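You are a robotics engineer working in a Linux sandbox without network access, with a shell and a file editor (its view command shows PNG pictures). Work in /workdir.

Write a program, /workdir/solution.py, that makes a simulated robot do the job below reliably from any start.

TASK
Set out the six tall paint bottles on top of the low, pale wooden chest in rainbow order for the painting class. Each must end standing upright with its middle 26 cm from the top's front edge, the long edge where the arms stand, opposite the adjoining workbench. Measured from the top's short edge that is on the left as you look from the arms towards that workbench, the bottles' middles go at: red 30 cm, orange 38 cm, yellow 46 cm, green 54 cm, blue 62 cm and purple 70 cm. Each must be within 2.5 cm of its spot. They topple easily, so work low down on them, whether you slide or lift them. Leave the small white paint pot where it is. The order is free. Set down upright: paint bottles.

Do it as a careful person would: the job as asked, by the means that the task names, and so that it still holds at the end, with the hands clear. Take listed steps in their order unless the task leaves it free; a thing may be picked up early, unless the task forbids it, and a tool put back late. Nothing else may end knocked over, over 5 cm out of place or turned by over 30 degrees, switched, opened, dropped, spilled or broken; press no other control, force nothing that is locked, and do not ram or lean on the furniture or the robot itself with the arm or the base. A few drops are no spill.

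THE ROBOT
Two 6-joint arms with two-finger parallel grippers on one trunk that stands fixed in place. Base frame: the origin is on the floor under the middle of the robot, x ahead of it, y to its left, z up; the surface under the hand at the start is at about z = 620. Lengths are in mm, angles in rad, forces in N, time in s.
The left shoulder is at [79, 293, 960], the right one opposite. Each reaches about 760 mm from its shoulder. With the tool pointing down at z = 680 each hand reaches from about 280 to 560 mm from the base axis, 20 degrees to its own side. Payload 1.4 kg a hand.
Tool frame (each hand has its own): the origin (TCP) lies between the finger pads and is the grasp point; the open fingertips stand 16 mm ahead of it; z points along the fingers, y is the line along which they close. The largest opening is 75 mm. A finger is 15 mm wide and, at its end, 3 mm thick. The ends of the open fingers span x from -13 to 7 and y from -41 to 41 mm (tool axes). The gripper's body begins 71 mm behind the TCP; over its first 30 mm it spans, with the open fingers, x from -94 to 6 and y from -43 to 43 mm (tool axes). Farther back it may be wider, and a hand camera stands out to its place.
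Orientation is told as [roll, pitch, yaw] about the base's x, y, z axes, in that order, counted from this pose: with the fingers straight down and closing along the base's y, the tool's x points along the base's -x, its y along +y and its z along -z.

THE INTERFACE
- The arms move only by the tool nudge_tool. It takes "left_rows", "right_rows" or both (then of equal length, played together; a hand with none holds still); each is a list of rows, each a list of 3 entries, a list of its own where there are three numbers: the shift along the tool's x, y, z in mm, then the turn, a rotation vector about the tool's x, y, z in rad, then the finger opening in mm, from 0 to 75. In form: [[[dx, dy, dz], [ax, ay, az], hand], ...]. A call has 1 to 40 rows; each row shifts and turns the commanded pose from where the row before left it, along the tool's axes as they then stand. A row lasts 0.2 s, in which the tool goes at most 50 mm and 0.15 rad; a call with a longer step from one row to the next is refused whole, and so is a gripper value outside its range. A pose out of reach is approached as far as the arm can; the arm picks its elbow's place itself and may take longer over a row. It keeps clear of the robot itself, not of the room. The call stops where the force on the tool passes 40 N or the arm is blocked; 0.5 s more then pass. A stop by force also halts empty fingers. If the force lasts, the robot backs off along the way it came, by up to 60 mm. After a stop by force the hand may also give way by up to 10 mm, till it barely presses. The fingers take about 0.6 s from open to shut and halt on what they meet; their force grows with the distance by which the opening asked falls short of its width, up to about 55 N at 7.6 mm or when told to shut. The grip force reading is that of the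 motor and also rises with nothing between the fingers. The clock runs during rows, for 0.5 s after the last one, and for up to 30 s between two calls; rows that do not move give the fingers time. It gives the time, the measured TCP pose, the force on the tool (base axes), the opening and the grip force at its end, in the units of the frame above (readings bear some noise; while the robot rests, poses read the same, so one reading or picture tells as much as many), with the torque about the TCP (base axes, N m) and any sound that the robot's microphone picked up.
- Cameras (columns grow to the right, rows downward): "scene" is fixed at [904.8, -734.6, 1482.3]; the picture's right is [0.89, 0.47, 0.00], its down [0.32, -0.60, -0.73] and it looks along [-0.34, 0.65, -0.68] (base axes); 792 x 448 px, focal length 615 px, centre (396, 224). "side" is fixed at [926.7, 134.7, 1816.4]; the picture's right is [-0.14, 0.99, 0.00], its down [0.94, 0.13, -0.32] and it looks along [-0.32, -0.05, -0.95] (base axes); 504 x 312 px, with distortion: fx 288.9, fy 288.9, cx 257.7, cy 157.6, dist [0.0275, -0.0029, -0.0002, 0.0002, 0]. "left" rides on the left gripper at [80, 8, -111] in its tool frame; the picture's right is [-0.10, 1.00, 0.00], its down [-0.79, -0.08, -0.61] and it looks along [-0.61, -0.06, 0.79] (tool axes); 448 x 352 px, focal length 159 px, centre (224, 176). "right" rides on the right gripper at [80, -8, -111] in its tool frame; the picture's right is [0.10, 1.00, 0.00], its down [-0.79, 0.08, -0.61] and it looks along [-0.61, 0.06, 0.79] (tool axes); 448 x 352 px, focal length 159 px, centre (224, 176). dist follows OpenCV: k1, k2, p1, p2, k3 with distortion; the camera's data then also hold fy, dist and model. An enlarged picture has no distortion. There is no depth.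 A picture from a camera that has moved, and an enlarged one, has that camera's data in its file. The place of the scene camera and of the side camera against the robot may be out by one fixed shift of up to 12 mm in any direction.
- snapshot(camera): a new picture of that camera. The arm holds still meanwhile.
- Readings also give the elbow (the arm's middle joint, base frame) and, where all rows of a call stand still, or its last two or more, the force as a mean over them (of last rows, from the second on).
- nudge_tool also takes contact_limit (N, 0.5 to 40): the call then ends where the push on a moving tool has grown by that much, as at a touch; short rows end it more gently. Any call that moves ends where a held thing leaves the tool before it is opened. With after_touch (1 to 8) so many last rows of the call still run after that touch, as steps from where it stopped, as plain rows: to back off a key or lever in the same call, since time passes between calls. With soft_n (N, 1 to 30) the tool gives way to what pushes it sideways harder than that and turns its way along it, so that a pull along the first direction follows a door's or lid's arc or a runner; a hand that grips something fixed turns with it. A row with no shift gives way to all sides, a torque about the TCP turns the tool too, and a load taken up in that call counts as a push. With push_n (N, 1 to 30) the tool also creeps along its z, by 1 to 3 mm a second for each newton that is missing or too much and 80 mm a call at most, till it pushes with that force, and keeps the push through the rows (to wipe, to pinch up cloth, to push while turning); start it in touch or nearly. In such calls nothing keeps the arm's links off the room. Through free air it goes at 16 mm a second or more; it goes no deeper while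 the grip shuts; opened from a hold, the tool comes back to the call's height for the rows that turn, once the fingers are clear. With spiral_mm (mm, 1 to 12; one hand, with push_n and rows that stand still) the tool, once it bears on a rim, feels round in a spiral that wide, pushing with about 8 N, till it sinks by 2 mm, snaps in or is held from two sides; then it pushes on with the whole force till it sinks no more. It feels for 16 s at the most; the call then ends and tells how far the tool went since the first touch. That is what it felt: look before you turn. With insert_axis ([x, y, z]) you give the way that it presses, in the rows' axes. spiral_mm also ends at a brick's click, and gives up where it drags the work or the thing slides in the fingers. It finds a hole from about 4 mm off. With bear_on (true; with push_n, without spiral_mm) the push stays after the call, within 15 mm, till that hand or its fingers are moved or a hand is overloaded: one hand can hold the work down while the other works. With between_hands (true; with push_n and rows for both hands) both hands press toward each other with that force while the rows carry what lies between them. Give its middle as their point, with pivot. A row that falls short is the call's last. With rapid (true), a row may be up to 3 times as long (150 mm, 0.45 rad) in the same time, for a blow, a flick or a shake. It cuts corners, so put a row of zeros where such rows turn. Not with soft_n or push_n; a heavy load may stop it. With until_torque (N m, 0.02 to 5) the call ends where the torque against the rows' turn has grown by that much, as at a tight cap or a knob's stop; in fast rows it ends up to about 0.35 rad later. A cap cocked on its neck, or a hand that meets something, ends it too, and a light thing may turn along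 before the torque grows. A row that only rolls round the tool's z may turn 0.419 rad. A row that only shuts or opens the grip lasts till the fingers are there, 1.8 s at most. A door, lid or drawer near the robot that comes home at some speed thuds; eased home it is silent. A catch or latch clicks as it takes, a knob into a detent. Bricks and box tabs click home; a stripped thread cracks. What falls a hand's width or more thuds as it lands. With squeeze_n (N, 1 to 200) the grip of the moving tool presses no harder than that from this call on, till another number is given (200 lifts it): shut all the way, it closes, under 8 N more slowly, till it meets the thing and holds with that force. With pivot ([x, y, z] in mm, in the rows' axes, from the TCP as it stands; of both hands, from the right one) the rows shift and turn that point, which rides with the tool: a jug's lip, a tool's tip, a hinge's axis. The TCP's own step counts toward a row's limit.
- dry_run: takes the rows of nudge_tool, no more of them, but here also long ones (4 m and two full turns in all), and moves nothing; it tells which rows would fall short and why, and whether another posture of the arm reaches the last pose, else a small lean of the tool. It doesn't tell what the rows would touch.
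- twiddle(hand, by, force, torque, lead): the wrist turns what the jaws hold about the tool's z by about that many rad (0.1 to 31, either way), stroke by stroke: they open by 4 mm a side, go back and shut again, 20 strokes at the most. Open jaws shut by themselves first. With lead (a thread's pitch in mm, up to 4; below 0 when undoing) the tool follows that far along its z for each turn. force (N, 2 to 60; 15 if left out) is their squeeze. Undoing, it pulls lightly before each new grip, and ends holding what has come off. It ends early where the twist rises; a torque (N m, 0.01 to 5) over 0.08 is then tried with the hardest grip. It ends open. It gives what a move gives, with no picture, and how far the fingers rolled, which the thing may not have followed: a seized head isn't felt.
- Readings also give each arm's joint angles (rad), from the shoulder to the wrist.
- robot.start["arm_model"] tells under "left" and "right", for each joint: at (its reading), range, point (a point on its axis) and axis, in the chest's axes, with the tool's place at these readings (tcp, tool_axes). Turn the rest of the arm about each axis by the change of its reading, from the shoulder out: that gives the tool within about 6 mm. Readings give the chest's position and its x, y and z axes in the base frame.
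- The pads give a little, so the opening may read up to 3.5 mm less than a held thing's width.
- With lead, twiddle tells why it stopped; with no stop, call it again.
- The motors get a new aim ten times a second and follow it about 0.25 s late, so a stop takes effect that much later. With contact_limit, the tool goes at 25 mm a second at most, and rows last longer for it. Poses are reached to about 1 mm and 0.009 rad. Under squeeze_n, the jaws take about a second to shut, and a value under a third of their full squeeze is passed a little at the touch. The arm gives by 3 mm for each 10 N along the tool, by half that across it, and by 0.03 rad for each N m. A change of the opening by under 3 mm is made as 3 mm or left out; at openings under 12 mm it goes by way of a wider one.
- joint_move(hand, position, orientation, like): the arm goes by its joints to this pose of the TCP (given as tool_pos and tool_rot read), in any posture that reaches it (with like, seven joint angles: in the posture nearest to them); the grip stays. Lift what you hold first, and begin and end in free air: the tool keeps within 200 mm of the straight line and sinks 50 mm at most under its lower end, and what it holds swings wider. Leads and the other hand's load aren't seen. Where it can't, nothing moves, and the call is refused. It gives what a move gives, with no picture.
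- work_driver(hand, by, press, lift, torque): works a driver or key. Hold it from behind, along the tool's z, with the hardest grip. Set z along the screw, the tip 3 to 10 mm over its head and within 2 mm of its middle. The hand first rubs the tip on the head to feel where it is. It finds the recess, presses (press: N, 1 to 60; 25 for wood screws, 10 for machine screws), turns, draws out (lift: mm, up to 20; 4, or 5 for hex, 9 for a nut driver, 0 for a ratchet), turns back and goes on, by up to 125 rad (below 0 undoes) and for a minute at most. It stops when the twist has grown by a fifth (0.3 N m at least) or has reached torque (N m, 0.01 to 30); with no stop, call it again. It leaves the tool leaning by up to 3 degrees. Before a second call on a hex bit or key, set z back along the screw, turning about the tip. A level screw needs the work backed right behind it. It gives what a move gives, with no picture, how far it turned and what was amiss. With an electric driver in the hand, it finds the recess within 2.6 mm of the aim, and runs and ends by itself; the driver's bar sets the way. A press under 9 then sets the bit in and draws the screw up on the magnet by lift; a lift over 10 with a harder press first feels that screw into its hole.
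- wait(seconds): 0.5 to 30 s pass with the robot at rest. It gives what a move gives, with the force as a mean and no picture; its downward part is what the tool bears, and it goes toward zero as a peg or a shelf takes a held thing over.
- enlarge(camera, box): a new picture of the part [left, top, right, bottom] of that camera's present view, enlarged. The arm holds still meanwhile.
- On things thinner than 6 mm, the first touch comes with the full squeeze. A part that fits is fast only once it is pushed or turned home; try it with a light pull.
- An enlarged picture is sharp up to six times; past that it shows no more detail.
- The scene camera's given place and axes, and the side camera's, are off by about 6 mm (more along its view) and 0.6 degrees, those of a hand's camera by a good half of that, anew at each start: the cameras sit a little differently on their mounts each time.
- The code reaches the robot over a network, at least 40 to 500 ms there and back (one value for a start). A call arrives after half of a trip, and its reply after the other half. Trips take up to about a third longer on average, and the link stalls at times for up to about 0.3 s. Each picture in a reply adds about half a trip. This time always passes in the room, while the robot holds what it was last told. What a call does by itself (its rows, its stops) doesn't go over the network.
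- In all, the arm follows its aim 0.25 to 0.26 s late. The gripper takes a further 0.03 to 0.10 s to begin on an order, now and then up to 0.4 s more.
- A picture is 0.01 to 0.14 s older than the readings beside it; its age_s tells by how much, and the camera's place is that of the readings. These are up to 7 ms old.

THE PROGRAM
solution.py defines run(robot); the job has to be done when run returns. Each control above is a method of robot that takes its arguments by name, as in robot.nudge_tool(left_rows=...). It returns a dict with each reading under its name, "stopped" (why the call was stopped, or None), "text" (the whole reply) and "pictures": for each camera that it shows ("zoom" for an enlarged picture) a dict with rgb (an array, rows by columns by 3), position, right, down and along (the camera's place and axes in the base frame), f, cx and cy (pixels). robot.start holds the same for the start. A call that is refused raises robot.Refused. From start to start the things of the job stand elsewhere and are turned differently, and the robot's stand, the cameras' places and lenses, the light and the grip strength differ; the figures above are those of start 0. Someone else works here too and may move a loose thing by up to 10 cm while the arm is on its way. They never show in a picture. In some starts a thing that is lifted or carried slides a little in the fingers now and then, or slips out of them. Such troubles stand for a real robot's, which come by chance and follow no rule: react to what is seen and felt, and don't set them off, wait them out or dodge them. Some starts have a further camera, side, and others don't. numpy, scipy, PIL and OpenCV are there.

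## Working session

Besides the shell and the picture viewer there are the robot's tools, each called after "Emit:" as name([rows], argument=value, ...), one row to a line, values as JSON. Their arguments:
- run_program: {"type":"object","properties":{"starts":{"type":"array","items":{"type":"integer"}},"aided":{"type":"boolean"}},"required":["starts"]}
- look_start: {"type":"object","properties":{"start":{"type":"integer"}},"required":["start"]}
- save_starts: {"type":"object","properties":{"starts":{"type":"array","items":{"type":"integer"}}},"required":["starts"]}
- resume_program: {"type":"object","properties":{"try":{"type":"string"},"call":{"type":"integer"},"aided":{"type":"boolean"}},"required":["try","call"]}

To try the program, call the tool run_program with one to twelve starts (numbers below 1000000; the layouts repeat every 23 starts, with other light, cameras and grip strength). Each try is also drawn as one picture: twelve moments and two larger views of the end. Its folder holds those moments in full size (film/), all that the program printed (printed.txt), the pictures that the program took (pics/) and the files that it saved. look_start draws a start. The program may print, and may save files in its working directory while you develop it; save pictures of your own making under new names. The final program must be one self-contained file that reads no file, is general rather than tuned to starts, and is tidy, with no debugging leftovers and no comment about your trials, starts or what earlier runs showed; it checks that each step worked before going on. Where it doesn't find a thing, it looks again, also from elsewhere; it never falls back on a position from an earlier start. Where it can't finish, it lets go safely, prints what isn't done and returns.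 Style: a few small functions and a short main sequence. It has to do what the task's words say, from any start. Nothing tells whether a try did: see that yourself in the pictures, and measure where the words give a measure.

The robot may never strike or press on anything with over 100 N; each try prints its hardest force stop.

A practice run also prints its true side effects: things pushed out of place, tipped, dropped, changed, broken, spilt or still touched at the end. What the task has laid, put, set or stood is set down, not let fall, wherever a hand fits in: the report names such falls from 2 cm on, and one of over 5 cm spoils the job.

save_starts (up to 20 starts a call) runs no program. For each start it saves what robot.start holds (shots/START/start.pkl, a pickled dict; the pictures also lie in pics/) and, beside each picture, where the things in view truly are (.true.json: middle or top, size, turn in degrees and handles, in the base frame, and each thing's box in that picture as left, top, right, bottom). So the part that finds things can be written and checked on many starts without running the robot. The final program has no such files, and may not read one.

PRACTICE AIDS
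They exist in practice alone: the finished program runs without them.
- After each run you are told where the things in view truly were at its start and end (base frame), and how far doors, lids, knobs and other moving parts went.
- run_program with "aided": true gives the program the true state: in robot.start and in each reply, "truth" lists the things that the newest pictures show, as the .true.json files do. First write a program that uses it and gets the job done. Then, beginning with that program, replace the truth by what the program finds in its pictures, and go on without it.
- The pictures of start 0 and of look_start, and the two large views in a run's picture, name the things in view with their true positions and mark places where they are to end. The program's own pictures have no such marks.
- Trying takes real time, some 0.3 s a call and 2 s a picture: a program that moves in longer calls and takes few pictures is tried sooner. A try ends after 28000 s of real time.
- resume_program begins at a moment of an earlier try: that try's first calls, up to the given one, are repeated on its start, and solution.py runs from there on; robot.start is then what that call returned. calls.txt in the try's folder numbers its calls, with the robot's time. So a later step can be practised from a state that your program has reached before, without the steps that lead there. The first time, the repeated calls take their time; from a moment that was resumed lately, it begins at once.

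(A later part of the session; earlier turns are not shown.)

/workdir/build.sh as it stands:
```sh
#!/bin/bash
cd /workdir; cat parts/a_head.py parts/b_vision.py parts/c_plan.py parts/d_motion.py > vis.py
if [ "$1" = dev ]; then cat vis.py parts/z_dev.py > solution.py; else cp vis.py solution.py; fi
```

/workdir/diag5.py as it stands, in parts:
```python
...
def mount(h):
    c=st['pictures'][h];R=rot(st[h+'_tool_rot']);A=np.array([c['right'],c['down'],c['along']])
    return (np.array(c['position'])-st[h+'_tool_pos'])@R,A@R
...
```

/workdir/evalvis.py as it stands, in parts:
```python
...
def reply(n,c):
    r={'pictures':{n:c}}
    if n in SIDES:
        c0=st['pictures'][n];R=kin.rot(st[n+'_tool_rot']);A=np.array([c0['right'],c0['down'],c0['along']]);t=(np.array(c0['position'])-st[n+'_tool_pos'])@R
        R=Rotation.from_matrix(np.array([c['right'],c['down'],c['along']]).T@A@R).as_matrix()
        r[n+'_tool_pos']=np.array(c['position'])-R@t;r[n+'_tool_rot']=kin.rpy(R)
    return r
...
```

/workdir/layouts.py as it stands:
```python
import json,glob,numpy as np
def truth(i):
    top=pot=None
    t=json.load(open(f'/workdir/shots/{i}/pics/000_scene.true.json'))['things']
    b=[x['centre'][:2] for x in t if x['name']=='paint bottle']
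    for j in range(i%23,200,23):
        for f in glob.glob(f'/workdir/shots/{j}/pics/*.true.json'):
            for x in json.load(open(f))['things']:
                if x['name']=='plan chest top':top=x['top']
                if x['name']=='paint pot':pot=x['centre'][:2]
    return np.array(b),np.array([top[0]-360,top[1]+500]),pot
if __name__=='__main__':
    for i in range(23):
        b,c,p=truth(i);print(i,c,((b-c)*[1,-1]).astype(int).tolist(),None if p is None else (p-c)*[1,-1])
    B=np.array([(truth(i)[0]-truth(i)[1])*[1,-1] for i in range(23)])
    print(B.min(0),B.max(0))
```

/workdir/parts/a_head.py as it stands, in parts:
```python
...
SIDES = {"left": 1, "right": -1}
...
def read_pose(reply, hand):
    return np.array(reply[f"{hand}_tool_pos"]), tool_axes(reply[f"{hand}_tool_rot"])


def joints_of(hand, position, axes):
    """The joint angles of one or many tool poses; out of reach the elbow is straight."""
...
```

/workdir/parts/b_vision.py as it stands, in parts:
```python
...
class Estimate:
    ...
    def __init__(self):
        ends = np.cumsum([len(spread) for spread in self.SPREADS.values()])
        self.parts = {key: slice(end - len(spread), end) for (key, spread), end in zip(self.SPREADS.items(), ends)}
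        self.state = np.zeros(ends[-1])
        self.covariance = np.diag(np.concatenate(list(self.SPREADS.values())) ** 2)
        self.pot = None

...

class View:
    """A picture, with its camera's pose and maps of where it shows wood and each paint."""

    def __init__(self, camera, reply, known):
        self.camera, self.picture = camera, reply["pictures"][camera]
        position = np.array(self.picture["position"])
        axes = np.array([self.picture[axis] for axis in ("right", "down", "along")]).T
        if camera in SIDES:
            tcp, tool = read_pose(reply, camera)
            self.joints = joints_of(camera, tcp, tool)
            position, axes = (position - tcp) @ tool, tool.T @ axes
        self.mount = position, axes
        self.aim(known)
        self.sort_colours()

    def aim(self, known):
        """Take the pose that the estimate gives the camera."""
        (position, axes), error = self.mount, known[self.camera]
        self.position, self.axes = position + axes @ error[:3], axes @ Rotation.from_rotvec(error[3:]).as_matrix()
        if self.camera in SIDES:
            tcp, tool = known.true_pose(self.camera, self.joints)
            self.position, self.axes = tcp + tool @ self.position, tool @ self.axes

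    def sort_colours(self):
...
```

```bash
cd /workdir && cat parts/c_plan.py && cat parts/d_motion.py && cat parts/z_dev.py
```

```text
# ---------------------------------------------------------------- planning

# A grip: the fingers' pitch, the TCP's height, how far the bottle's axis is ahead of it, and a cost.
# The second kind reaches farther.
Grip = namedtuple("Grip", "hand pitch height ahead cost")
GRIPS = [Grip(hand, *kind) for kind in ((-1.08, 54, 4, 0), (-1.18, 65, 9, 1.5)) for hand in SIDES]
# How much room a move leaves: the gap to other things, the opening before the grip, and a cost.
Room = namedtuple("Room", "gap opening cost")
ROOMS = (Room(12, 75, 0), Room(8, 73, 0.15), Room(5, 68, 0.8), Room(2, 64, 4))
Move = namedtuple("Move", "name start end others grip room")
RELEASE_OPENING = 63
LOOK_HEIGHT, TRAVEL_HEIGHT = 180, 275

# The hand as boxes in tool axes; a finger's y counts from its pad.
FINGER = (((-16, 8), (0, 6), (6, 16)), ((-33, 8), (0, 11), (-10, 6)), ((-52, 8), (0, 16), (-28, -10)),
          ((-72, 8), (0, 20), (-40, -28)), ((-94, 8), (0, 24), (-66, -40)))
PALM = (((-94, 8), (0, 45), (-101, -60)), ((-80, -8), (0, 36), (-205, -90)), ((-10, 102), (0, 26), (-136, -96)))
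SPAN = 320
STEP = 10
CELLS = grid(np.arange(250, 820, STEP), np.arange(-560, 561, STEP)).astype(float)
YAWS = np.radians(np.arange(-135, 136, 7.5))


def grip_pose(grip, xy, yaw, height=None):
    """The tool's pose or poses for a bottle at xy, at the grip's height unless another is given."""
    (cos, sin), level = np.moveaxis(heading(yaw)[..., None], -2, 0), tool_axes([0, grip.pitch, 0])
    axes = np.stack([cos * level[0] - sin * level[1], sin * level[0] + cos * level[1], 0 * cos + level[2]], -2)
    return lift(xy - grip.ahead * heading(yaw), grip.height if height is None else height), axes


def within_reach(known, hand, position, axes):
    """Whether the arm takes these poses within its joints' limits, clear of the beam and the resting arm."""
    azimuth, shoulder, bend, pitch, swing, roll = np.moveaxis(known.joints_for(hand, position, axes), -1, 0)
    stretched = joints_of(hand, position - known["arm", hand][6:], axes)[..., 2] < 0.1
    wrist_x = (position - axes @ WRIST_TO_TCP)[..., 0]
    link_x = WRIST_LINK * np.sin(shoulder + bend + FOREARM_SET + pitch) * np.cos(azimuth)
    return (~stretched & (bend > 0.2) & (bend < 2.7) & (shoulder < 2) & (abs(pitch) < 1.43) & (abs(swing) < 1.35)
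            & (abs(roll) < 1.95) & (np.minimum(wrist_x, wrist_x - link_x) > 205)
            & (position[..., 1] * SIDES[hand] > -300))


@lru_cache(None)
def footprint(grip, opening):
    """The gap between the hand and another bottle, by that bottle's place ahead and left of the held one."""
    def points(boxes):
        return np.concatenate([grid(*[np.linspace(a, b, int(b - a) // 4 + 2) for a, b in box]).reshape(-1, 3)
                               for box in boxes])

    half = np.concatenate([points(FINGER) + (0, opening / 2, 0), points(PALM)])
    position, axes = grip_pose(grip, np.zeros(2), 0.0)
    hand = position + np.concatenate([half, half * (1, -1, 1)]) @ axes.T - (0, 0, TOP_Z)
    taken = cv2.circle(np.zeros((2 * SPAN, 2 * SPAN), np.uint8), (SPAN, SPAN), 2 * RADIUS, 1, -1)
    for x, y, z in hand[hand[:, 2] < HEIGHT + 12]:
        cv2.circle(taken, (round(y + SPAN), round(x + SPAN)), round(np.interp(z - 6, *zip(*BODY))), 1, -1)
    return ndimage.distance_transform_edt(taken == 0).clip(0, 100).astype(np.uint8)


def gap(grip, opening, xy, yaw, others):
    """The least gap between the hand, at a bottle at xy, and the other things."""
    cos, sin = np.cos(yaw), np.sin(yaw)
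    gaps = []
    for x, y in (np.moveaxis(np.subtract(other, xy), -1, 0) for other in others):
        ahead, left = ((SPAN + 0.5 + way).astype(int).clip(0, 2 * SPAN - 1)
                       for way in (cos * x + sin * y, cos * y - sin * x))
        gaps.append(footprint(grip, opening)[ahead, left])
    return np.min(gaps, axis=0)


def cells_round(xy):
    return tuple(slice(max(first, 0), first + 2) for first in ((xy - CELLS[0, 0]) // STEP).astype(int))


class Planner:
    """Finds an order of slides, and their ways, through the space of a bottle's place and the hand's yaw."""

    def __init__(self, known):
        self.known = known
        for method in ("reach", "yaws_at", "gaps", "regions"):
            setattr(self, method, lru_cache(400)(getattr(self, method)))

    def reach(self, grip):
        on_top = self.known.inside(CELLS).min(-1) > RADIUS
        return on_top[..., None] & within_reach(self.known, grip.hand, *grip_pose(grip, CELLS[:, :, None], YAWS))

    def yaws_at(self, grip, xy):
        """The yaws in which the hand can come down on a place."""
        return np.all([within_reach(self.known, grip.hand, *grip_pose(grip, np.array(xy), YAWS, height))
                       for height in (grip.height, 120, LOOK_HEIGHT, TRAVEL_HEIGHT)], axis=0)

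    def gaps(self, grip, other):
        return gap(grip, 2 * RADIUS, CELLS[:, :, None], YAWS, [other]) * self.reach(grip)

    def least_gaps(self, grip, others):
        return np.min([self.gaps(grip, other) for other in others], axis=0)

    def regions(self, grip, others, least):
        return ndimage.label(self.least_gaps(grip, others) >= least, np.ones((3, 3, 3)), np.uint16)[0]

    def end_gaps(self, move):
        """For the move's start and end, the gap that each yaw leaves round the open hand."""
        return [self.yaws_at(move.grip, xy) * gap(move.grip, opening, np.array(xy), YAWS, move.others)
                for xy, opening in ((move.start, move.room.opening), (move.end, RELEASE_OPENING))]

    def possible(self, move):
        start_yaws, end_yaws = (gaps >= move.room.gap for gaps in self.end_gaps(move))
        if not (start_yaws.any() and end_yaws.any()):
            return False
        regions = self.regions(move.grip, move.others, move.room.gap)
        shared = np.intersect1d(regions[cells_round(move.start)][..., start_yaws],
                                regions[cells_round(move.end)][..., end_yaws])
        return shared.any()

    def parking_spots(self, taken):
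        """A few roomy places, well apart, where a bottle that is in the way can wait."""
        usable = np.any([self.reach(grip).sum(-1) > 6 for grip in GRIPS if not grip.cost], axis=0)
        cells = CELLS[usable & (self.known.inside(CELLS).min(-1) > 70)]
        spots = []
        for _ in range(12):
            room = np.linalg.norm(cells[:, None] - np.array(taken + spots), axis=2).min(1)
            spots.append(tuple(cells[room.argmax()]))
        return spots

    def plan(self, waiting, failures):
        """The cheapest moves that bring the waiting bottles to their spots, or as many of them as can be."""
        known = self.known
        places = {name: tuple(known[name]) for name in PAINTS}
        goals = {name: tuple(known.goal(name)) if name in waiting else places[name] for name in PAINTS}
        pot = [] if known.pot is None else [tuple(known.pot)]
        spots = self.parking_spots([*places.values(), *goals.values(), *pot])
        ticket = itertools.count()
        queue, seen, best = [(0, 0, 0, places, [])], set(), (len(waiting), 0, [])
        while queue and len(seen) < 600:
            _, _, cost, places, moves = heapq.heappop(queue)
            if tuple(places.values()) in seen or (moves and not self.possible(moves[-1])):
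                continue
            seen.add(tuple(places.values()))
            left = sum(places[name] != goals[name] for name in PAINTS)
            best = min(best, (left, cost, moves), key=lambda entry: entry[:2])
            if not left:
                break
            for name, start in places.items():
                others = tuple(xy for other, xy in places.items() if other != name) + tuple(pot)
                for end in {goals[name], *(spots if start not in spots else ())} - {start}:
                    after = {**places, name: end}
                    to_go = left + (start == goals[name]) - (end == goals[name])
                    for grip, room in itertools.product(GRIPS, ROOMS):
                        if self.yaws_at(grip, start).any() and self.yaws_at(grip, end).any():
                            total = cost + 1 + grip.cost + room.cost + failures[name, grip] + 0.3 * (end != goals[name])
                            heapq.heappush(queue, (total + 1.1 * to_go, next(ticket), total, after,
                                                   moves + [Move(name, start, end, others, grip, room)]))
        self.seen = len(seen)
        return best[2]

    def way(self, move):
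        """Rows of x, y and yaw for a possible move that keep well clear of the other things."""
        gaps = self.least_gaps(move.grip, move.others)
        free = gaps >= move.room.gap
        cells = np.argwhere(free)
        number = np.pad(np.where(free, np.cumsum(free).reshape(free.shape), 0), 1)
        toll = np.append(0, 1 + (25 / gaps[free]) ** 2 + ~ndimage.binary_erosion(self.reach(move.grip))[free])
        links = []
        for step in np.argwhere(np.ones((3, 3, 3)))[14:]:
            target = number[tuple((cells + step).T)]
            source = np.flatnonzero(target) + 1
            length = np.linalg.norm((step - 1) * (1, 1, 1.5))
            links.append((length * (toll[source] + toll[target[source - 1]]) / 2, source, target[source - 1]))
        ends = []
        for xy, end_gaps in zip((move.start, move.end), self.end_gaps(move)):
            ids = number[1:-1, 1:-1, 1:-1][cells_round(xy)]
            usable = (ids > 0) & (end_gaps >= move.room.gap)
            ends.append((ids[usable], np.broadcast_to(1 + 600 / np.clip(end_gaps, 1, 30), ids.shape)[usable]))
        (firsts, first_tolls), (lasts, last_tolls) = ends
        weights, sources, targets = map(np.concatenate, zip(*links, (first_tolls + 1e4, 0 * firsts, firsts)))
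        graph = sparse.csr_matrix((weights, (sources, targets)), (len(toll), len(toll)))
        costs, before = dijkstra(graph, directed=False, indices=0, return_predecessors=True)
        chain = [lasts[(costs[lasts] + last_tolls).argmin()]]
        while before[chain[0]]:
            chain.insert(0, before[chain[0]])
        i, j, k = cells[np.array(chain) - 1].T
        rough = np.c_[CELLS[i, j], YAWS[k]]
        return self.smooth(move, np.vstack([(*move.start, rough[0, 2]), rough[1:-1], (*move.end, rough[-1, 2])]))

    def smooth(self, move, rough):
        def quality(way):
            reached = within_reach(self.known, move.grip.hand, *grip_pose(move.grip, way[:, :2], way[:, 2]))
            return reached.mean() * min(gap(move.grip, 2 * RADIUS, way[:, :2], way[:, 2], move.others).min(), 25)

        padded = np.pad(rough, ((20, 20), (0, 0)), "reflect", reflect_type="odd")
        ways = [ndimage.gaussian_filter1d(padded, width, axis=0)[20:-20] for width in (4, 2.5, 1.5, 0.8)]
        return max(ways, key=quality)


# ---------------------------------------------------------------- moving

# Poses of the left hand as x, y, z, pitch and yaw; the right hand's are their mirror images.
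LOOKOUT = (340, 440, 980, -0.84, -0.7)
TOUR = ((470, 120, 900, -0.61, 0.17), (430, 60, 890, -0.72, 0.9), (360, 200, 880, -0.96, -0.52),
        (450, 300, 890, -0.52, -1.57), (480, 400, 950, -0.17, -1.05), LOOKOUT)
SQUEEZE = 22
GOOD_ENOUGH = 11


class Rig:
    """The robot, moved by true poses."""

    def __init__(self, robot):
        self.robot, self.reply, self.known = robot, robot.start, Estimate()
        self.fixed_cameras = [camera for camera in robot.start["pictures"] if camera not in SIDES]
        self.command = {hand: read_pose(robot.start, hand) for hand in SIDES}
        self.resting = set()
        self.seen = dict.fromkeys(PAINTS, 0)

    def call(self, hand, control, **arguments):
        """Run a control that moves a hand; it is trouble if it is refused or stops early."""
        try:
            self.reply = control(**arguments)
        except self.robot.Refused as refusal:
            raise Trouble(f"a move of the {hand} hand was refused: {refusal}") from None
        self.resting.discard(hand)
        if self.reply["stopped"]:
            self.command[hand] = read_pose(self.reply, hand)
            raise Trouble(f"the {hand} hand stopped: {self.reply['stopped']}")

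    def pose(self, hand):
        return self.known.true_pose(hand, joints_of(hand, *read_pose(self.reply, hand)))

    def width(self, hand):
        return self.reply[f"{hand}_grip_width"]

    def travel(self, hand, pose):
        """Swing a hand through free air, above the bottles."""
        position, axes = command = pose_of(hand, self.known.joints_for(hand, *pose))
        orientation = Rotation.from_matrix(axes @ FINGERS_DOWN).as_euler("xyz")
        self.call(hand, self.robot.joint_move, hand=hand, position=position.tolist(), orientation=orientation.tolist())
        self.command[hand] = command

    def visit(self, hand, stop):
        x, y, z, pitch, yaw = np.multiply(stop, (1, SIDES[hand], 1, 1, SIDES[hand]))
        self.travel(hand, (np.array([x, y, z]), tool_axes([0, pitch, yaw])))

    def rest(self, hand):
        if hand not in self.resting:
            self.visit(hand, LOOKOUT)
            self.resting.add(hand)

    def follow(self, hand, poses, opening, step=25, **options):
        """Move a hand through poses along straight lines, `step` mm a row at most."""
        rows, (position, axes) = [], self.command[hand]
        for pose in poses:
            target, target_axes = pose_of(hand, self.known.joints_for(hand, *pose))
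            turn = Rotation.from_matrix(axes.T @ target_axes).as_rotvec()
            count = int(1 + max(np.linalg.norm(target - position) / step, np.linalg.norm(turn) / 0.09))
            for i in range(count):
                shift = (target - position) / count @ axes @ Rotation.from_rotvec(turn * i / count).as_matrix()
                rows.append([shift.tolist(), (turn / count).tolist(), opening])
            position, axes = target, target_axes
        for first in range(0, len(rows), 40):
            self.call(hand, self.robot.nudge_tool, **{f"{hand}_rows": rows[first:first + 40]}, **options)
        self.command[hand] = position, axes

    def set_fingers(self, hand, opening):
        rows = [[[0, 0, 0], [0, 0, 0], opening]] * 2
        self.call(hand, self.robot.nudge_tool, **{f"{hand}_rows": rows}, squeeze_n=SQUEEZE)

    def rise(self, hand, opening):
        """Go straight up to the height of travel."""
        position, axes = self.pose(hand)
        heights = np.linspace(position[2] - TOP_Z, TRAVEL_HEIGHT, 8)[1:]
        self.follow(hand, [(lift(position[:2], height), axes) for height in heights], opening, step=35)

    def view(self, camera):
        self.reply = self.robot.snapshot(camera=camera)
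        return View(camera, self.reply, self.known)

    def look(self, hands=SIDES):
        self.seen = track(self.known, [self.view(camera) for camera in [*self.fixed_cameras, *hands]])


# ---------------------------------------------------------------- the job

def survey(rig):
    """Picture the top from many poses of both arms and calibrate on it."""
    views = [View(camera, rig.robot.start, rig.known) for camera in rig.robot.start["pictures"]]
    rig.rest("right")
    for hand in SIDES:
        for stop in TOUR:
            rig.visit(hand, stop)
            views.append(rig.view(hand))
        rig.resting.add(hand)
    calibrate(rig.known, views + [rig.view(camera) for camera in rig.fixed_cameras])
    rig.look()


def updated(known, move, way):
    """The way, bent to begin where its bottle is now; it is trouble if things have moved too far for it."""
    shift = known[move.name] - way[0, :2]
    way = way + np.linspace(1, 0, len(way))[:, None] * (*shift, 0)
    others = [known[name] for name in PAINTS if name != move.name] + ([] if known.pot is None else [known.pot])
    gaps = (gap(move.grip, 2 * RADIUS, way[:, :2], way[:, 2], others).min(),
            gap(move.grip, move.room.opening, way[0, :2], way[0, 2], others),
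            gap(move.grip, RELEASE_OPENING, way[-1, :2], way[-1, 2], others))
    if np.linalg.norm(shift) > 15 or min(gaps) < move.room.gap / 2:
        raise Trouble("things are not where they were")
    return way


def take(rig, move, way):
    """Sight the bottle from just above it, come down round it and grip it; gives the grip as it is."""
    known, grip, hand, opening = rig.known, move.grip, move.grip.hand, move.room.opening
    rig.follow(hand, [grip_pose(grip, way[0, :2], way[0, 2], LOOK_HEIGHT)], opening)
    rig.look([other for other in SIDES if other != hand])
    close_up = rig.view(hand)
    known.loosen(move.name, 8)
    if not absorb(known, [close_up], (25, 10))[move.name]:
        track(known, [close_up])
        raise Trouble(f"the {move.name} bottle does not stand under the hand")
    xy, yaw = np.split(updated(known, move, way)[0], [2])
    poses = [grip_pose(grip, xy, yaw[0], height) for height in np.linspace(LOOK_HEIGHT - 10, grip.height, 6)]
    rig.follow(hand, poses, opening, contact_limit=12)
    rig.set_fingers(hand, 0)
    check_hold(rig, move)
    tcp = rig.pose(hand)[0]
    return grip._replace(height=tcp[2] - TOP_Z, ahead=(xy - tcp[:2]) @ heading(yaw[0]))


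def check_hold(rig, move):
    if abs(rig.width(move.grip.hand) - 2 * RADIUS + 2) > 4:
        raise Trouble(f"the {move.name} bottle is not in the grip")


def slide(rig, move, way, grip):
    """Slide the held bottle along its way, and make up for what the arm falls short at the end."""
    hand, (x, y, yaw) = grip.hand, way[-1]

    def held_place():
        return rig.pose(hand)[0][:2] + grip.ahead * heading(yaw)

    try:
        rig.follow(hand, zip(*grip_pose(grip, way[:, :2], way[:, 2], grip.height + 2)), 0, step=15)
        check_hold(rig, move)
        rig.follow(hand, [grip_pose(grip, 2 * np.array([x, y]) - held_place(), yaw, grip.height - 2)], 0, step=3)
    finally:
        rig.known.loosen(move.name, 10, held_place())


def carry_out(rig, move, way):
    """Do one move; whatever happens, the hand ends open and above the bottles."""
    hand = move.grip.hand
    rig.rest(*set(SIDES) - {hand})
    rig.travel(hand, grip_pose(move.grip, way[0, :2], way[0, 2], TRAVEL_HEIGHT))
    try:
        grip = take(rig, move, way)
        slide(rig, move, updated(rig.known, move, way), grip)
    finally:
        opening = max(RELEASE_OPENING, min(rig.width(hand), 75))
        rig.set_fingers(hand, opening)
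        rig.rise(hand, opening)


def arrange(rig):
    """Move by move, looking and planning anew after each, until all bottles are seen on their spots."""
    failures = Counter()
    for _ in range(24):
        waiting = [name for name in PAINTS if rig.known.miss(name) > GOOD_ENOUGH]
        planner = Planner(rig.known)
        moves = planner.plan(waiting, failures)
        if moves:
            try:
                carry_out(rig, moves[0], planner.way(moves[0]))
            except Trouble as trouble:
                print(f"Trying anew: {trouble}.")
                failures[moves[0].name, moves[0].grip] += 0.5
        elif rig.resting == set(SIDES):
            return
        else:
            for hand in SIDES:
                rig.rest(hand)
        rig.look()


def run(robot):
    rig = Rig(robot)
    try:
        survey(rig)
        arrange(rig)
    except Trouble as trouble:
        print(f"Stopped: {trouble}.")
    for name in PAINTS:
        if not rig.seen[name]:
            print(f"Not done: the {name} bottle is not seen standing upright.")
        elif rig.known.miss(name) > TOLERANCE:
            print(f"Not done: the {name} bottle is {rig.known.miss(name):.0f} mm from its spot.")


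# ---- practice logging
import pickle
np.set_printoptions(precision=1, suppress=True, linewidth=200)
LOG = open("log.txt", "w")
REC = []
def log(*a):
    print(*a, file=LOG, flush=True)
def _truth(r):
    T = r.get("truth") or []
    T = T["things"] if isinstance(T, dict) else T
    return [t for t in T if t["name"] in ("paint bottle", "paint pot")]
class Spy:
    def __init__(s, robot):
        s.r, s.start, s.Refused, s.n, s.last = robot, robot.start, robot.Refused, 0, []
        REC.append(("start", {}, robot.start))
    def __getattr__(s, name):
        def f(**kw):
            s.n += 1
            r = getattr(s.r, name)(**kw)
            REC.append((name, kw, r))
            T = _truth(r)
            if name != "snapshot":
                h = kw.get("hand") or [k[:-5] for k in kw if k.endswith("_rows")][0]
                k = RIG[0].known
                p, R = k.true_pose(h, joints_of(h, *read_pose(r, h)))
                near = [t for t in T if np.hypot(*(t["centre"] - p)[:2]) < 45 and t["name"] == "paint bottle"]
                fw = R[:2, 2] / np.hypot(*R[:2, 2])
                rel = [(np.array([(t["centre"] - p)[:2] @ fw, (t["centre"] - p)[:2] @ [-fw[1], fw[0]]]), t["tilt"], t["foot_top_z"][0]) for t in near]
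                log(" ", s.n, r["t"], name[:5], h, len(kw.get(h + "_rows", [])), "tcp", p, "F", r[h + "_contact_force"], "w", r[h + "_grip_width"], *rel, (r["stopped"] or "")[:60])
            return r
        return f
RIG = []
_init, _look, _carry, _run, _take = Rig.__init__, Rig.look, carry_out, run, take
def __init(s, robot):
    _init(s, robot); RIG.append(s)
def __look(s, hands=SIDES):
    before = np.array([s.known[n] for n in PAINTS])
    _look(s, hands)
    now = np.array([s.known[n] for n in PAINTS])
    T = [t for rec in REC[-4:] for t in _truth(rec[2]) if t["name"] == "paint bottle"]
    E = np.array([min((p - t["centre"][:2] for t in T), key=np.linalg.norm) for p in now]) if T else now * 0
    log("look", s.robot.n, "seen", *s.seen.values(), "jump", np.hypot(*(now - before).T).round(), "miss", np.array([s.known.miss(n) for n in PAINTS]).round(), "pot", s.known.pot, *(("off", E.mean(0), "err", np.hypot(*(E - E.mean(0)).T).round()) if T else ()))
def carry_out(rig, move, way):
    log("MOVE", move.name, move.grip.hand, "far" if move.grip.cost else "", move.room.gap, np.array(move.start), np.array(move.end), np.degrees(way[[0, -1], 2]), len(way))
    try:
        _carry(rig, move, way)
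    except Trouble as t:
        log("TROUBLE", t); raise
def take(rig, move, way):
    g = _take(rig, move, way)
    log("  grip", round(g.height, 1), round(g.ahead, 1), "shift", rig.known[move.name] - way[0, :2])
    return g
Rig.__init__, Rig.look = __init, __look
def run(robot):
    try:
        _run(Spy(robot))
    finally:
        k = RIG[0].known
        log("arms", *[np.r_[np.degrees(k["arm", h][:6]), k["arm", h][6:]] for h in SIDES], "top", k["top"], RIG[0].fixed_cameras)
        pickle.dump(REC, open("rec.pkl", "wb"))
```

```bash
cd /workdir && ls && ls runs
```

```text
boxfit.py
build.sh
cstat.py
diag.py
diag10.py
diag11.py
diag12.py
diag13.py
diag14.py
diag2.py
diag3.py
diag4.py
diag5.py
diag6.py
diag7.py
diag8.py
diag9.py
dq.npy
evalplan.py
evalvis.py
grid.py
kin.py
layouts.py
m0.png
m1.png
m2.png
m3.png
obs.pkl
obs2.pkl
ovl.py
parts
pics
plan0.py
prof.py
reach.py
runs
shots
solution.py
start0
summ.py
tri.py
v1.py
v2.py
v3.py
vis.py
vis0.py
vis_old.py
003_start22
004_start3
005_start0
006_start23
007_start0
007_start1
007_start10
007_start13
007_start14
007_start16
007_start2
007_start21
007_start22
007_start3
007_start5
007_start8
008_start13
```

```bash
cd /workdir && sed -i 's/def call(self, hand, control, \*\*arguments):/def call(self, hand, control, \/, **arguments):/' parts/d_motion.py && ./build.sh dev && python -c "import ast;ast.parse(open('solution.py').read())" && python --version
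```

```text
Python 3.13.15
```

Emit:
run_program(starts=[13], aided=true)

```text
start 13: the program crashed; ended at 4 s after 3 calls; force stops 0; side effects: none; picture: runs/009_start13/film.png
truly, at the start (base frame, mm): paint bottle middle [310.0, -28.0, 691.0], turned 170.0 degrees; plan chest top top [600.0, -10.0, 620.0], turned -90.0 degrees; paint bottle middle [677.0, 58.0, 691.0], turned -13.0 degrees; paint bottle middle [428.0, 144.0, 691.0], turned 171.0 degrees; paint bottle middle [367.0, -189.0, 691.0], turned -152.0 degrees; paint bottle middle [493.0, -255.0, 691.0], turned -26.0 degrees; paint bottle middle [692.0, -193.0, 691.0], turned -106.0 degrees; top plan chest drawer middle [531.0, -10.0, 532.0], slid to 0.0 (shut 0.0, open 613.0)
truly, at the end (base frame, mm): paint bottle middle [310.0, -28.0, 691.0], turned 170.0 degrees; plan chest top top [600.0, -10.0, 620.0], turned -90.0 degrees; paint bottle middle [677.0, 58.0, 691.0], turned -13.0 degrees; paint bottle middle [428.0, 144.0, 691.0], turned 171.0 degrees; paint bottle middle [367.0, -189.0, 691.0], turned -152.0 degrees; paint bottle middle [493.0, -255.0, 691.0], turned -26.0 degrees; paint bottle middle [692.0, -193.0, 691.0], turned -106.0 degrees; top plan chest drawer middle [531.0, -10.0, 532.0], slid to 0.0 (shut 0.0, open 613.0); paint pot middle [780.0, -80.0, 646.0], turned 180.0 degrees
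truly, parts that move: top plan chest drawer slides from 0 (shut) to 613 (open) mm: 0 at the start, 0 to 0 on the way, 0 at the end
Traceback (most recent call last):
  File "solution.py", line 851, in run
    _run(Spy(robot))
    ~~~~^^^^^^^^^^^^
  File "solution.py", line 785, in run
    survey(rig)
    ~~~~~~^^^^^
  File "solution.py", line 689, in survey
    views.append(rig.view(hand))
                 ~~~~~~~~^^^^^^
  File "solution.py", line 674, in view
    return View(camera, self.reply, self.known)
  File "solution.py", line 164, in __init__
    tcp, tool = read_pose(reply, camera)
                ~~~~~~~~~^^^^^^^^^^^^^^^
  File "solution.py", line 66, in read_pose
    return np.array(reply[f"{hand}_tool_pos"]), tool_axes(reply[f"{hand}_tool_rot"])
                    ~~~~~^^^^^^^^^^^^^^^^^^^^
KeyError: 'left_tool_pos'
```

```bash
cd /workdir && cat runs/009_start13/log.txt; python -c "
import pickle
R=pickle.load(open('runs/009_start13/rec.pkl','rb'))
for n,kw,r in R:
    print(n,kw,list(r.keys()))
r=R[-1][2]
print(r['text']); print({k:(v if k!='rgb' else v.shape) for k,v in r['pictures']['left'].items()})
print(R[-2][2]['text'])
"
```

```text
  1 1.9 joint right 0 tcp [ 339.7 -440.2  978. ] F [2.1, -3.0, 1.1] w 75.0 
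  2 3.2 joint left 0 tcp [470.  120.5 894.8] F [0.7, -0.3, -1.2] w 75.0 
arms [0. 0. 0. 0. 0. 0. 0. 0. 0.] [0. 0. 0. 0. 0. 0. 0. 0. 0.] top [0. 0. 0.] ['scene', 'side']
start {} ['stopped', 'text', 't', 'left_tool_pos', 'left_tool_rot', 'left_contact_force', 'left_torque', 'left_grip_width', 'left_grip_force', 'left_joint angles', 'left_elbow', 'right_tool_pos', 'right_tool_rot', 'right_contact_force', 'right_torque', 'right_grip_width', 'right_grip_force', 'right_joint angles', 'right_elbow', 'chest position', 'chest axes', 'truth', 'pictures', 'arm_model']
joint_move {'hand': 'right', 'position': [339.99999999999994, -439.99999999999994, 980.0], 'orientation': [3.3306690738754696e-16, -0.8399999999999997, 0.7000000000000001]} ['stopped', 'text', 't', 'left_tool_pos', 'left_tool_rot', 'left_contact_force', 'left_torque', 'left_grip_width', 'left_grip_force', 'left_joint angles', 'left_elbow', 'right_tool_pos', 'right_tool_rot', 'right_contact_force', 'right_torque', 'right_grip_width', 'right_grip_force', 'right_joint angles', 'right_elbow', 'chest position', 'chest axes', 'truth', 'pictures']
joint_move {'hand': 'left', 'position': [469.99999999999983, 120.00000000000007, 900.0], 'orientation': [3.7470027081099033e-16, -0.6099999999999993, 0.16999999999999987]} ['stopped', 'text', 't', 'left_tool_pos', 'left_tool_rot', 'left_contact_force', 'left_torque', 'left_grip_width', 'left_grip_force', 'left_joint angles', 'left_elbow', 'right_tool_pos', 'right_tool_rot', 'right_contact_force', 'right_torque', 'right_grip_width', 'right_grip_force', 'right_joint angles', 'right_elbow', 'chest position', 'chest axes', 'truth', 'pictures']
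snapshot {'camera': 'left'} ['stopped', 'text', 'taken', 'truth', 'pictures']
taken
{'position': array([342.6, 105.3, 942.4]), 'right': array([-0.0876,  0.9943,  0.0615]), 'down': array([ 0.317 , -0.0308,  0.948 ]), 'along': array([ 0.9444,  0.1026, -0.3125]), 'f': 158.6, 'cx': 224.0, 'cy': 176.0, 'age_s': 0.025, 'rgb': (352, 448, 3)}
t: 3.2
left_tool_pos: [470.0, 120.5, 894.8]
left_tool_rot: [0.01, -0.594, 0.164]
left_contact_force: [0.7, -0.3, -1.2]
left_torque: [-0.04, 0.02, -0.05]
left_grip_width: 75.0
left_grip_force: 0.0
left_joint angles: [0.492, 0.421, 0.0, 1.705, 0.531, 1.929, 0.571]
left_elbow: [173.0, 239.0, 1200.9]
right_tool_pos: [340.0, -440.8, 977.9]
right_tool_rot: [0.007, -0.831, 0.705]
right_contact_force: [1.7, -2.9, 1.2]
right_torque: [-0.02, 0.03, 0.03]
right_grip_width: 75.0
right_grip_force: 0.0
right_joint angles: [-0.766, 0.051, 0.0, 1.869, 1.124, 0.745, -1.431]
right_elbow: [83.8, -323.0, 1224.2]
chest position: [-0.0, 0.1, 959.9]
chest axes: [[1.0, 0.0, 0.0], [0.0, 1.0, 0.0], [0.0, 0.0, 1.0]]
```

```bash
cd /workdir && cat evalvis.py && cat evalplan.py
```

```text
from vis import *
import pickle,sys,time,glob
from layouts import truth
import kin
np.set_printoptions(precision=1,suppress=True,linewidth=200)
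st=pickle.load(open('shots/0/start.pkl','rb'))
def reply(n,c):
    r={'pictures':{n:c}}
    if n in SIDES:
        c0=st['pictures'][n];R=kin.rot(st[n+'_tool_rot']);A=np.array([c0['right'],c0['down'],c0['along']]);t=(np.array(c0['position'])-st[n+'_tool_pos'])@R
        R=Rotation.from_matrix(np.array([c['right'],c['down'],c['along']]).T@A@R).as_matrix()
        r[n+'_tool_pos']=np.array(c['position'])-R@t;r[n+'_tool_rot']=kin.rpy(R)
    return r
DQ=np.load('dq.npy');KEYS=[(i,h) for i in [0,1,2,3,5,8,10,13,14,16,21,22] for h in SIDES]
def calibrate(k,V):
    for n in PAINTS:k.loosen(n,0,likeliest(vote(V,n)))
    absorb(k,V,(100,50,20),False)
    k.loosen('top',0,find_top([v for v in V if v.camera in SIDES]))
    return absorb(k,V,(20,10,10))
if __name__=='__main__':
  for f in sorted(glob.glob(sys.argv[1])):
    i=int(f.split('start')[1].split('/')[0])
    shots,_=pickle.load(open(f,'rb'));b,co,pot=truth(i%23)
    t=time.time();k=Estimate()
    V=[View(n,reply(n,c),k) for tag,n,c in shots if tag!='end' and n not in sys.argv[2:]];t1=time.time()
    seen=calibrate(k,V);t2=time.time()
    E=np.array([k[n] for n in PAINTS])-b;G=np.array([k.goal(n)-(co+[260,-o]) for n,o in ROW_OFFSETS.items()]);m=E.mean(0)
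    T=[]
    for h,s in SIDES.items():
        e=DQ[KEYS.index((i,h))];k2=Estimate();k2.state[k2.parts['arm',h]]=np.r_[e[6:12]*[-s,1,1,1,s,-s],e[14:17]];d=[]
        for x,y,w in [(500,150,-15),(700,50,-30),(350,0,-60),(500,-150,-60),(550,400,10)]:
            q=joints_of(h,np.array([x,y*s,670.]),tool_axes([0,np.radians(-63),np.radians(w*s)]))
            d.append(k.true_pose(h,q)[0]-k2.true_pose(h,q)[0]-[*m,0])
        T.append(np.mean(d,0))
    s=vote(V,POT);top=k['top']
    print(i,'err',np.hypot(*(E-m).T),'mean',m,list(seen.values()),'goal',G[0]-m,G[-1]-m,'top',top,'tcp',*T,'pot',likeliest(s)-(pot or 0),s.max().round(1),np.array([t1-t,t2-t1]))
from vis import *
import sys,time
from layouts import truth
np.set_printoptions(precision=1,suppress=True,linewidth=200)
def world(i,rng=None,arm=None):
    b,co,pot=truth(i);k=Estimate();b=b.astype(float)
    if rng is not None:
        for _ in range(100):
            j=rng.integers(6);a=rng.uniform(0,7);p=b[j]+rng.uniform(40,100)*heading(a)
            if np.linalg.norm(np.delete(b,j,0)-p,axis=1).min()>75 and p[0]>co[0]+35 and co[1]-960<p[1]<co[1]-40 and min(np.hypot(*(p-[60,300*s])) for s in(1,-1))<704:b[j]=p;break
    for n,p in zip(PAINTS,b):k.loosen(n,0,p)
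    k.loosen('top',0,[co[0]+360,co[1]-500,0]);k.pot=np.array(pot or (780,0.))
    if arm is not None:
        DQ=np.load('dq.npy')
        for m,(h,s) in enumerate(SIDES.items()):e=DQ[(2*arm+m)%24];k.state[k.parts['arm',h]]=np.r_[e[6:12]*[-s,1,1,1,s,-s],e[14:17]]
    return k
if __name__=='__main__':
  seed=int(sys.argv[1])
  for i in (map(int,sys.argv[2:]) if sys.argv[2:] else range(23)):
    k=world(i,np.random.default_rng(seed*100+i) if seed>1 else None,i+seed if seed else None);t=time.time();P=Planner(k);M=P.plan(list(PAINTS),Counter());t1=time.time()
    out=[]
    for m in M:
        w=P.way(m);g=gap(m.grip,52,w[:,:2],w[:,2],m.others).min()
        out.append(f"{m.name[0]}{m.grip.hand[0].upper()}{'!' if m.grip.cost else ''}{m.room.gap}/{g}{'P' if np.linalg.norm(m.end-k.goal(m.name))>1 else ''}({len(w)})")
    done=sum(np.linalg.norm([m.end for m in M if m.name==n][-1]-k.goal(n))<1 for n in {m.name for m in M})
    print(i,'OK' if done==6 else 'FAIL',*out,P.seen,round(t1-t,1),round(time.time()-t1,1),flush=True)
```

```bash
cd /workdir && python - <<'EOF'
import re
p='parts/b_vision.py';s=open(p).read()
old=s[s.index('    def __init__(self, camera, reply, known):'):s.index('        self.aim(known)\n        self.sort_colours()')]
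new='''    def __init__(self, camera, picture, start, known):
        self.camera, self.picture = camera, picture
        self.mount = position, axes = camera_pose(picture)
        if camera in SIDES:
            (tcp, tool), (first_position, first_axes) = read_pose(start, camera), camera_pose(start["pictures"][camera])
            self.mount = (first_position - tcp) @ tool, tool.T @ first_axes
            tool = axes @ self.mount[1].T
            self.joints = joints_of(camera, position - tool @ self.mount[0], tool)
'''
s=s.replace(old,new)
s=s.replace('''class View:
''','''def camera_pose(picture):
    return np.array(picture["position"]), np.array([picture[axis] for axis in ("right", "down", "along")]).T


class View:
''')
open(p,'w').write(s)
p='parts/d_motion.py';s=open(p).read()
s=s.replace('''        self.reply = self.robot.snapshot(camera=camera)
        return View(camera, self.reply, self.known)
''','''        return View(camera, self.robot.snapshot(camera=camera)["pictures"][camera], self.robot.start, self.known)
''')
s=s.replace('''    views = [View(camera, rig.robot.start, rig.known) for camera in rig.robot.start["pictures"]]
''','''    start = rig.robot.start
    views = [View(camera, picture, start, rig.known) for camera, picture in start["pictures"].items()]
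''')
open(p,'w').write(s)
p='evalvis.py';s=open(p).read()
s=s.replace("View(n,reply(n,c),k)","View(n,c,st,k)")
open(p,'w').write(s)
EOF
./build.sh dev && python evalvis.py 'runs/007_start13/shots.pkl'
```

```text
13 err [0.6 0.1 1.2 0.6 0.9 0.9] mean [-7.2 -2. ] [9, 12, 9, 10, 11, 12] goal [-0.1 -0.3] [-0.1 -0.3] top [592.6 -12.3  -0. ] tcp [ 1.   0.5 -1.2] [-2.3 -1.6  0.8] pot [772. -84.] 7.8 [0.8 5.2]
```

Emit:
run_program(starts=[13], aided=true)

```text
start 13: the program ran to its end; ended at 483 s after 365 calls; force stops 0; side effects: none; picture: runs/010_start13/film.png
truly, at the start (base frame, mm): paint bottle middle [310.0, -28.0, 691.0], turned 170.0 degrees; plan chest top top [600.0, -10.0, 620.0], turned -90.0 degrees; paint bottle middle [677.0, 58.0, 691.0], turned -13.0 degrees; paint bottle middle [428.0, 144.0, 691.0], turned 171.0 degrees; paint bottle middle [367.0, -189.0, 691.0], turned -152.0 degrees; paint bottle middle [493.0, -255.0, 691.0], turned -26.0 degrees; paint bottle middle [692.0, -193.0, 691.0], turned -106.0 degrees; top plan chest drawer middle [531.0, -10.0, 532.0], slid to 0.0 (shut 0.0, open 613.0)
truly, at the end (base frame, mm): paint bottle middle [502.0, 190.0, 691.0], turned 170.0 degrees; plan chest top top [600.0, -10.0, 620.0], turned -90.0 degrees; paint bottle middle [677.0, 58.0, 691.0], turned -13.0 degrees; paint bottle middle [749.0, 413.0, 691.0], turned 164.0 degrees; paint bottle middle [492.0, -46.0, 691.0], turned -152.0 degrees; paint bottle middle [502.0, -127.0, 691.0], turned -28.0 degrees; paint bottle middle [692.0, -193.0, 691.0], turned -106.0 degrees; paint pot middle [780.0, -80.0, 646.0], turned 180.0 degrees; top plan chest drawer middle [531.0, -10.0, 532.0], slid to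 0.0 (shut 0.0, open 613.0)
truly, parts that move: top plan chest drawer slides from 0 (shut) to 613 (open) mm: 0 at the start, 0 to 0 on the way, 0 at the end; second plan chest drawer slides from 0 (shut) to 613 (open) mm: 0 at the start, 0 to 0 on the way, 0 at the end; third plan chest drawer slides from 0 (shut) to 613 (open) mm: 0 at the start, 0 to 0 on the way, 0 at the end
 the row's line, as far along as the tool got.
Trying anew: the left hand stopped: stopped in row 3 (left hand): the force on the tool changed by as much as was asked; the commanded pose now lies on the row's line, as far along as the tool got.
Trying anew: the left hand stopped: stopped in row 3 (left hand): the force on the tool changed by as much as was asked; the commanded pose now lies on the row's line, as far along as the tool got.
Trying anew: the right hand stopped: stopped in row 1 (right hand): the force on the tool changed by as much as was asked; the commanded pose now lies on the row's line, as far along as the tool got.
Trying anew: the left hand stopped: stopped in row 2 (left hand): the force on the tool changed by as much as was asked; the commanded pose now lies on the row's line, as far along as the tool got.
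Trying anew: the orange bottle does not stand under the hand.
Trying anew: the left hand stopped: stopped in row 3 (left hand): the force on the tool changed by as much as was asked; the commanded pose now lies on the row's line, as far along as the tool got.
Trying anew: the right hand stopped: stopped in row 1 (right hand): the force on the tool changed by as much as was asked; the commanded pose now lies on the row's line, as far along as the tool got.
Trying anew: the left hand stopped: stopped in row 3 (left hand): the force on the tool changed by as much as was asked; the commanded pose now lies on the row's line, as far along as the tool got.
Trying anew: the orange bottle does not stand under the hand.
Trying anew: the left hand stopped: stopped in row 2 (left hand): the force on the tool changed by as much as was asked; the commanded pose now lies on the row's line, as far along as the tool got.
Trying anew: the orange bottle does not stand under the hand.
Trying anew: the left hand stopped: stopped in row 2 (left hand): the force on the tool changed by as much as was asked; the commanded pose now lies on the row's line, as far along as the tool got.
Trying anew: the orange bottle does not stand under the hand.
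Trying anew: the left hand stopped: stopped in row 3 (left hand): the force on the tool changed by as much as was asked; the commanded pose now lies on the row's line, as far along as the tool got.
Trying anew: the purple bottle does not stand under the hand.
Not done: the orange bottle is 188 mm from its spot.
Not done: the yellow bottle is 458 mm from its spot.
Not done: the purple bottle is 193 mm from its spot.
```

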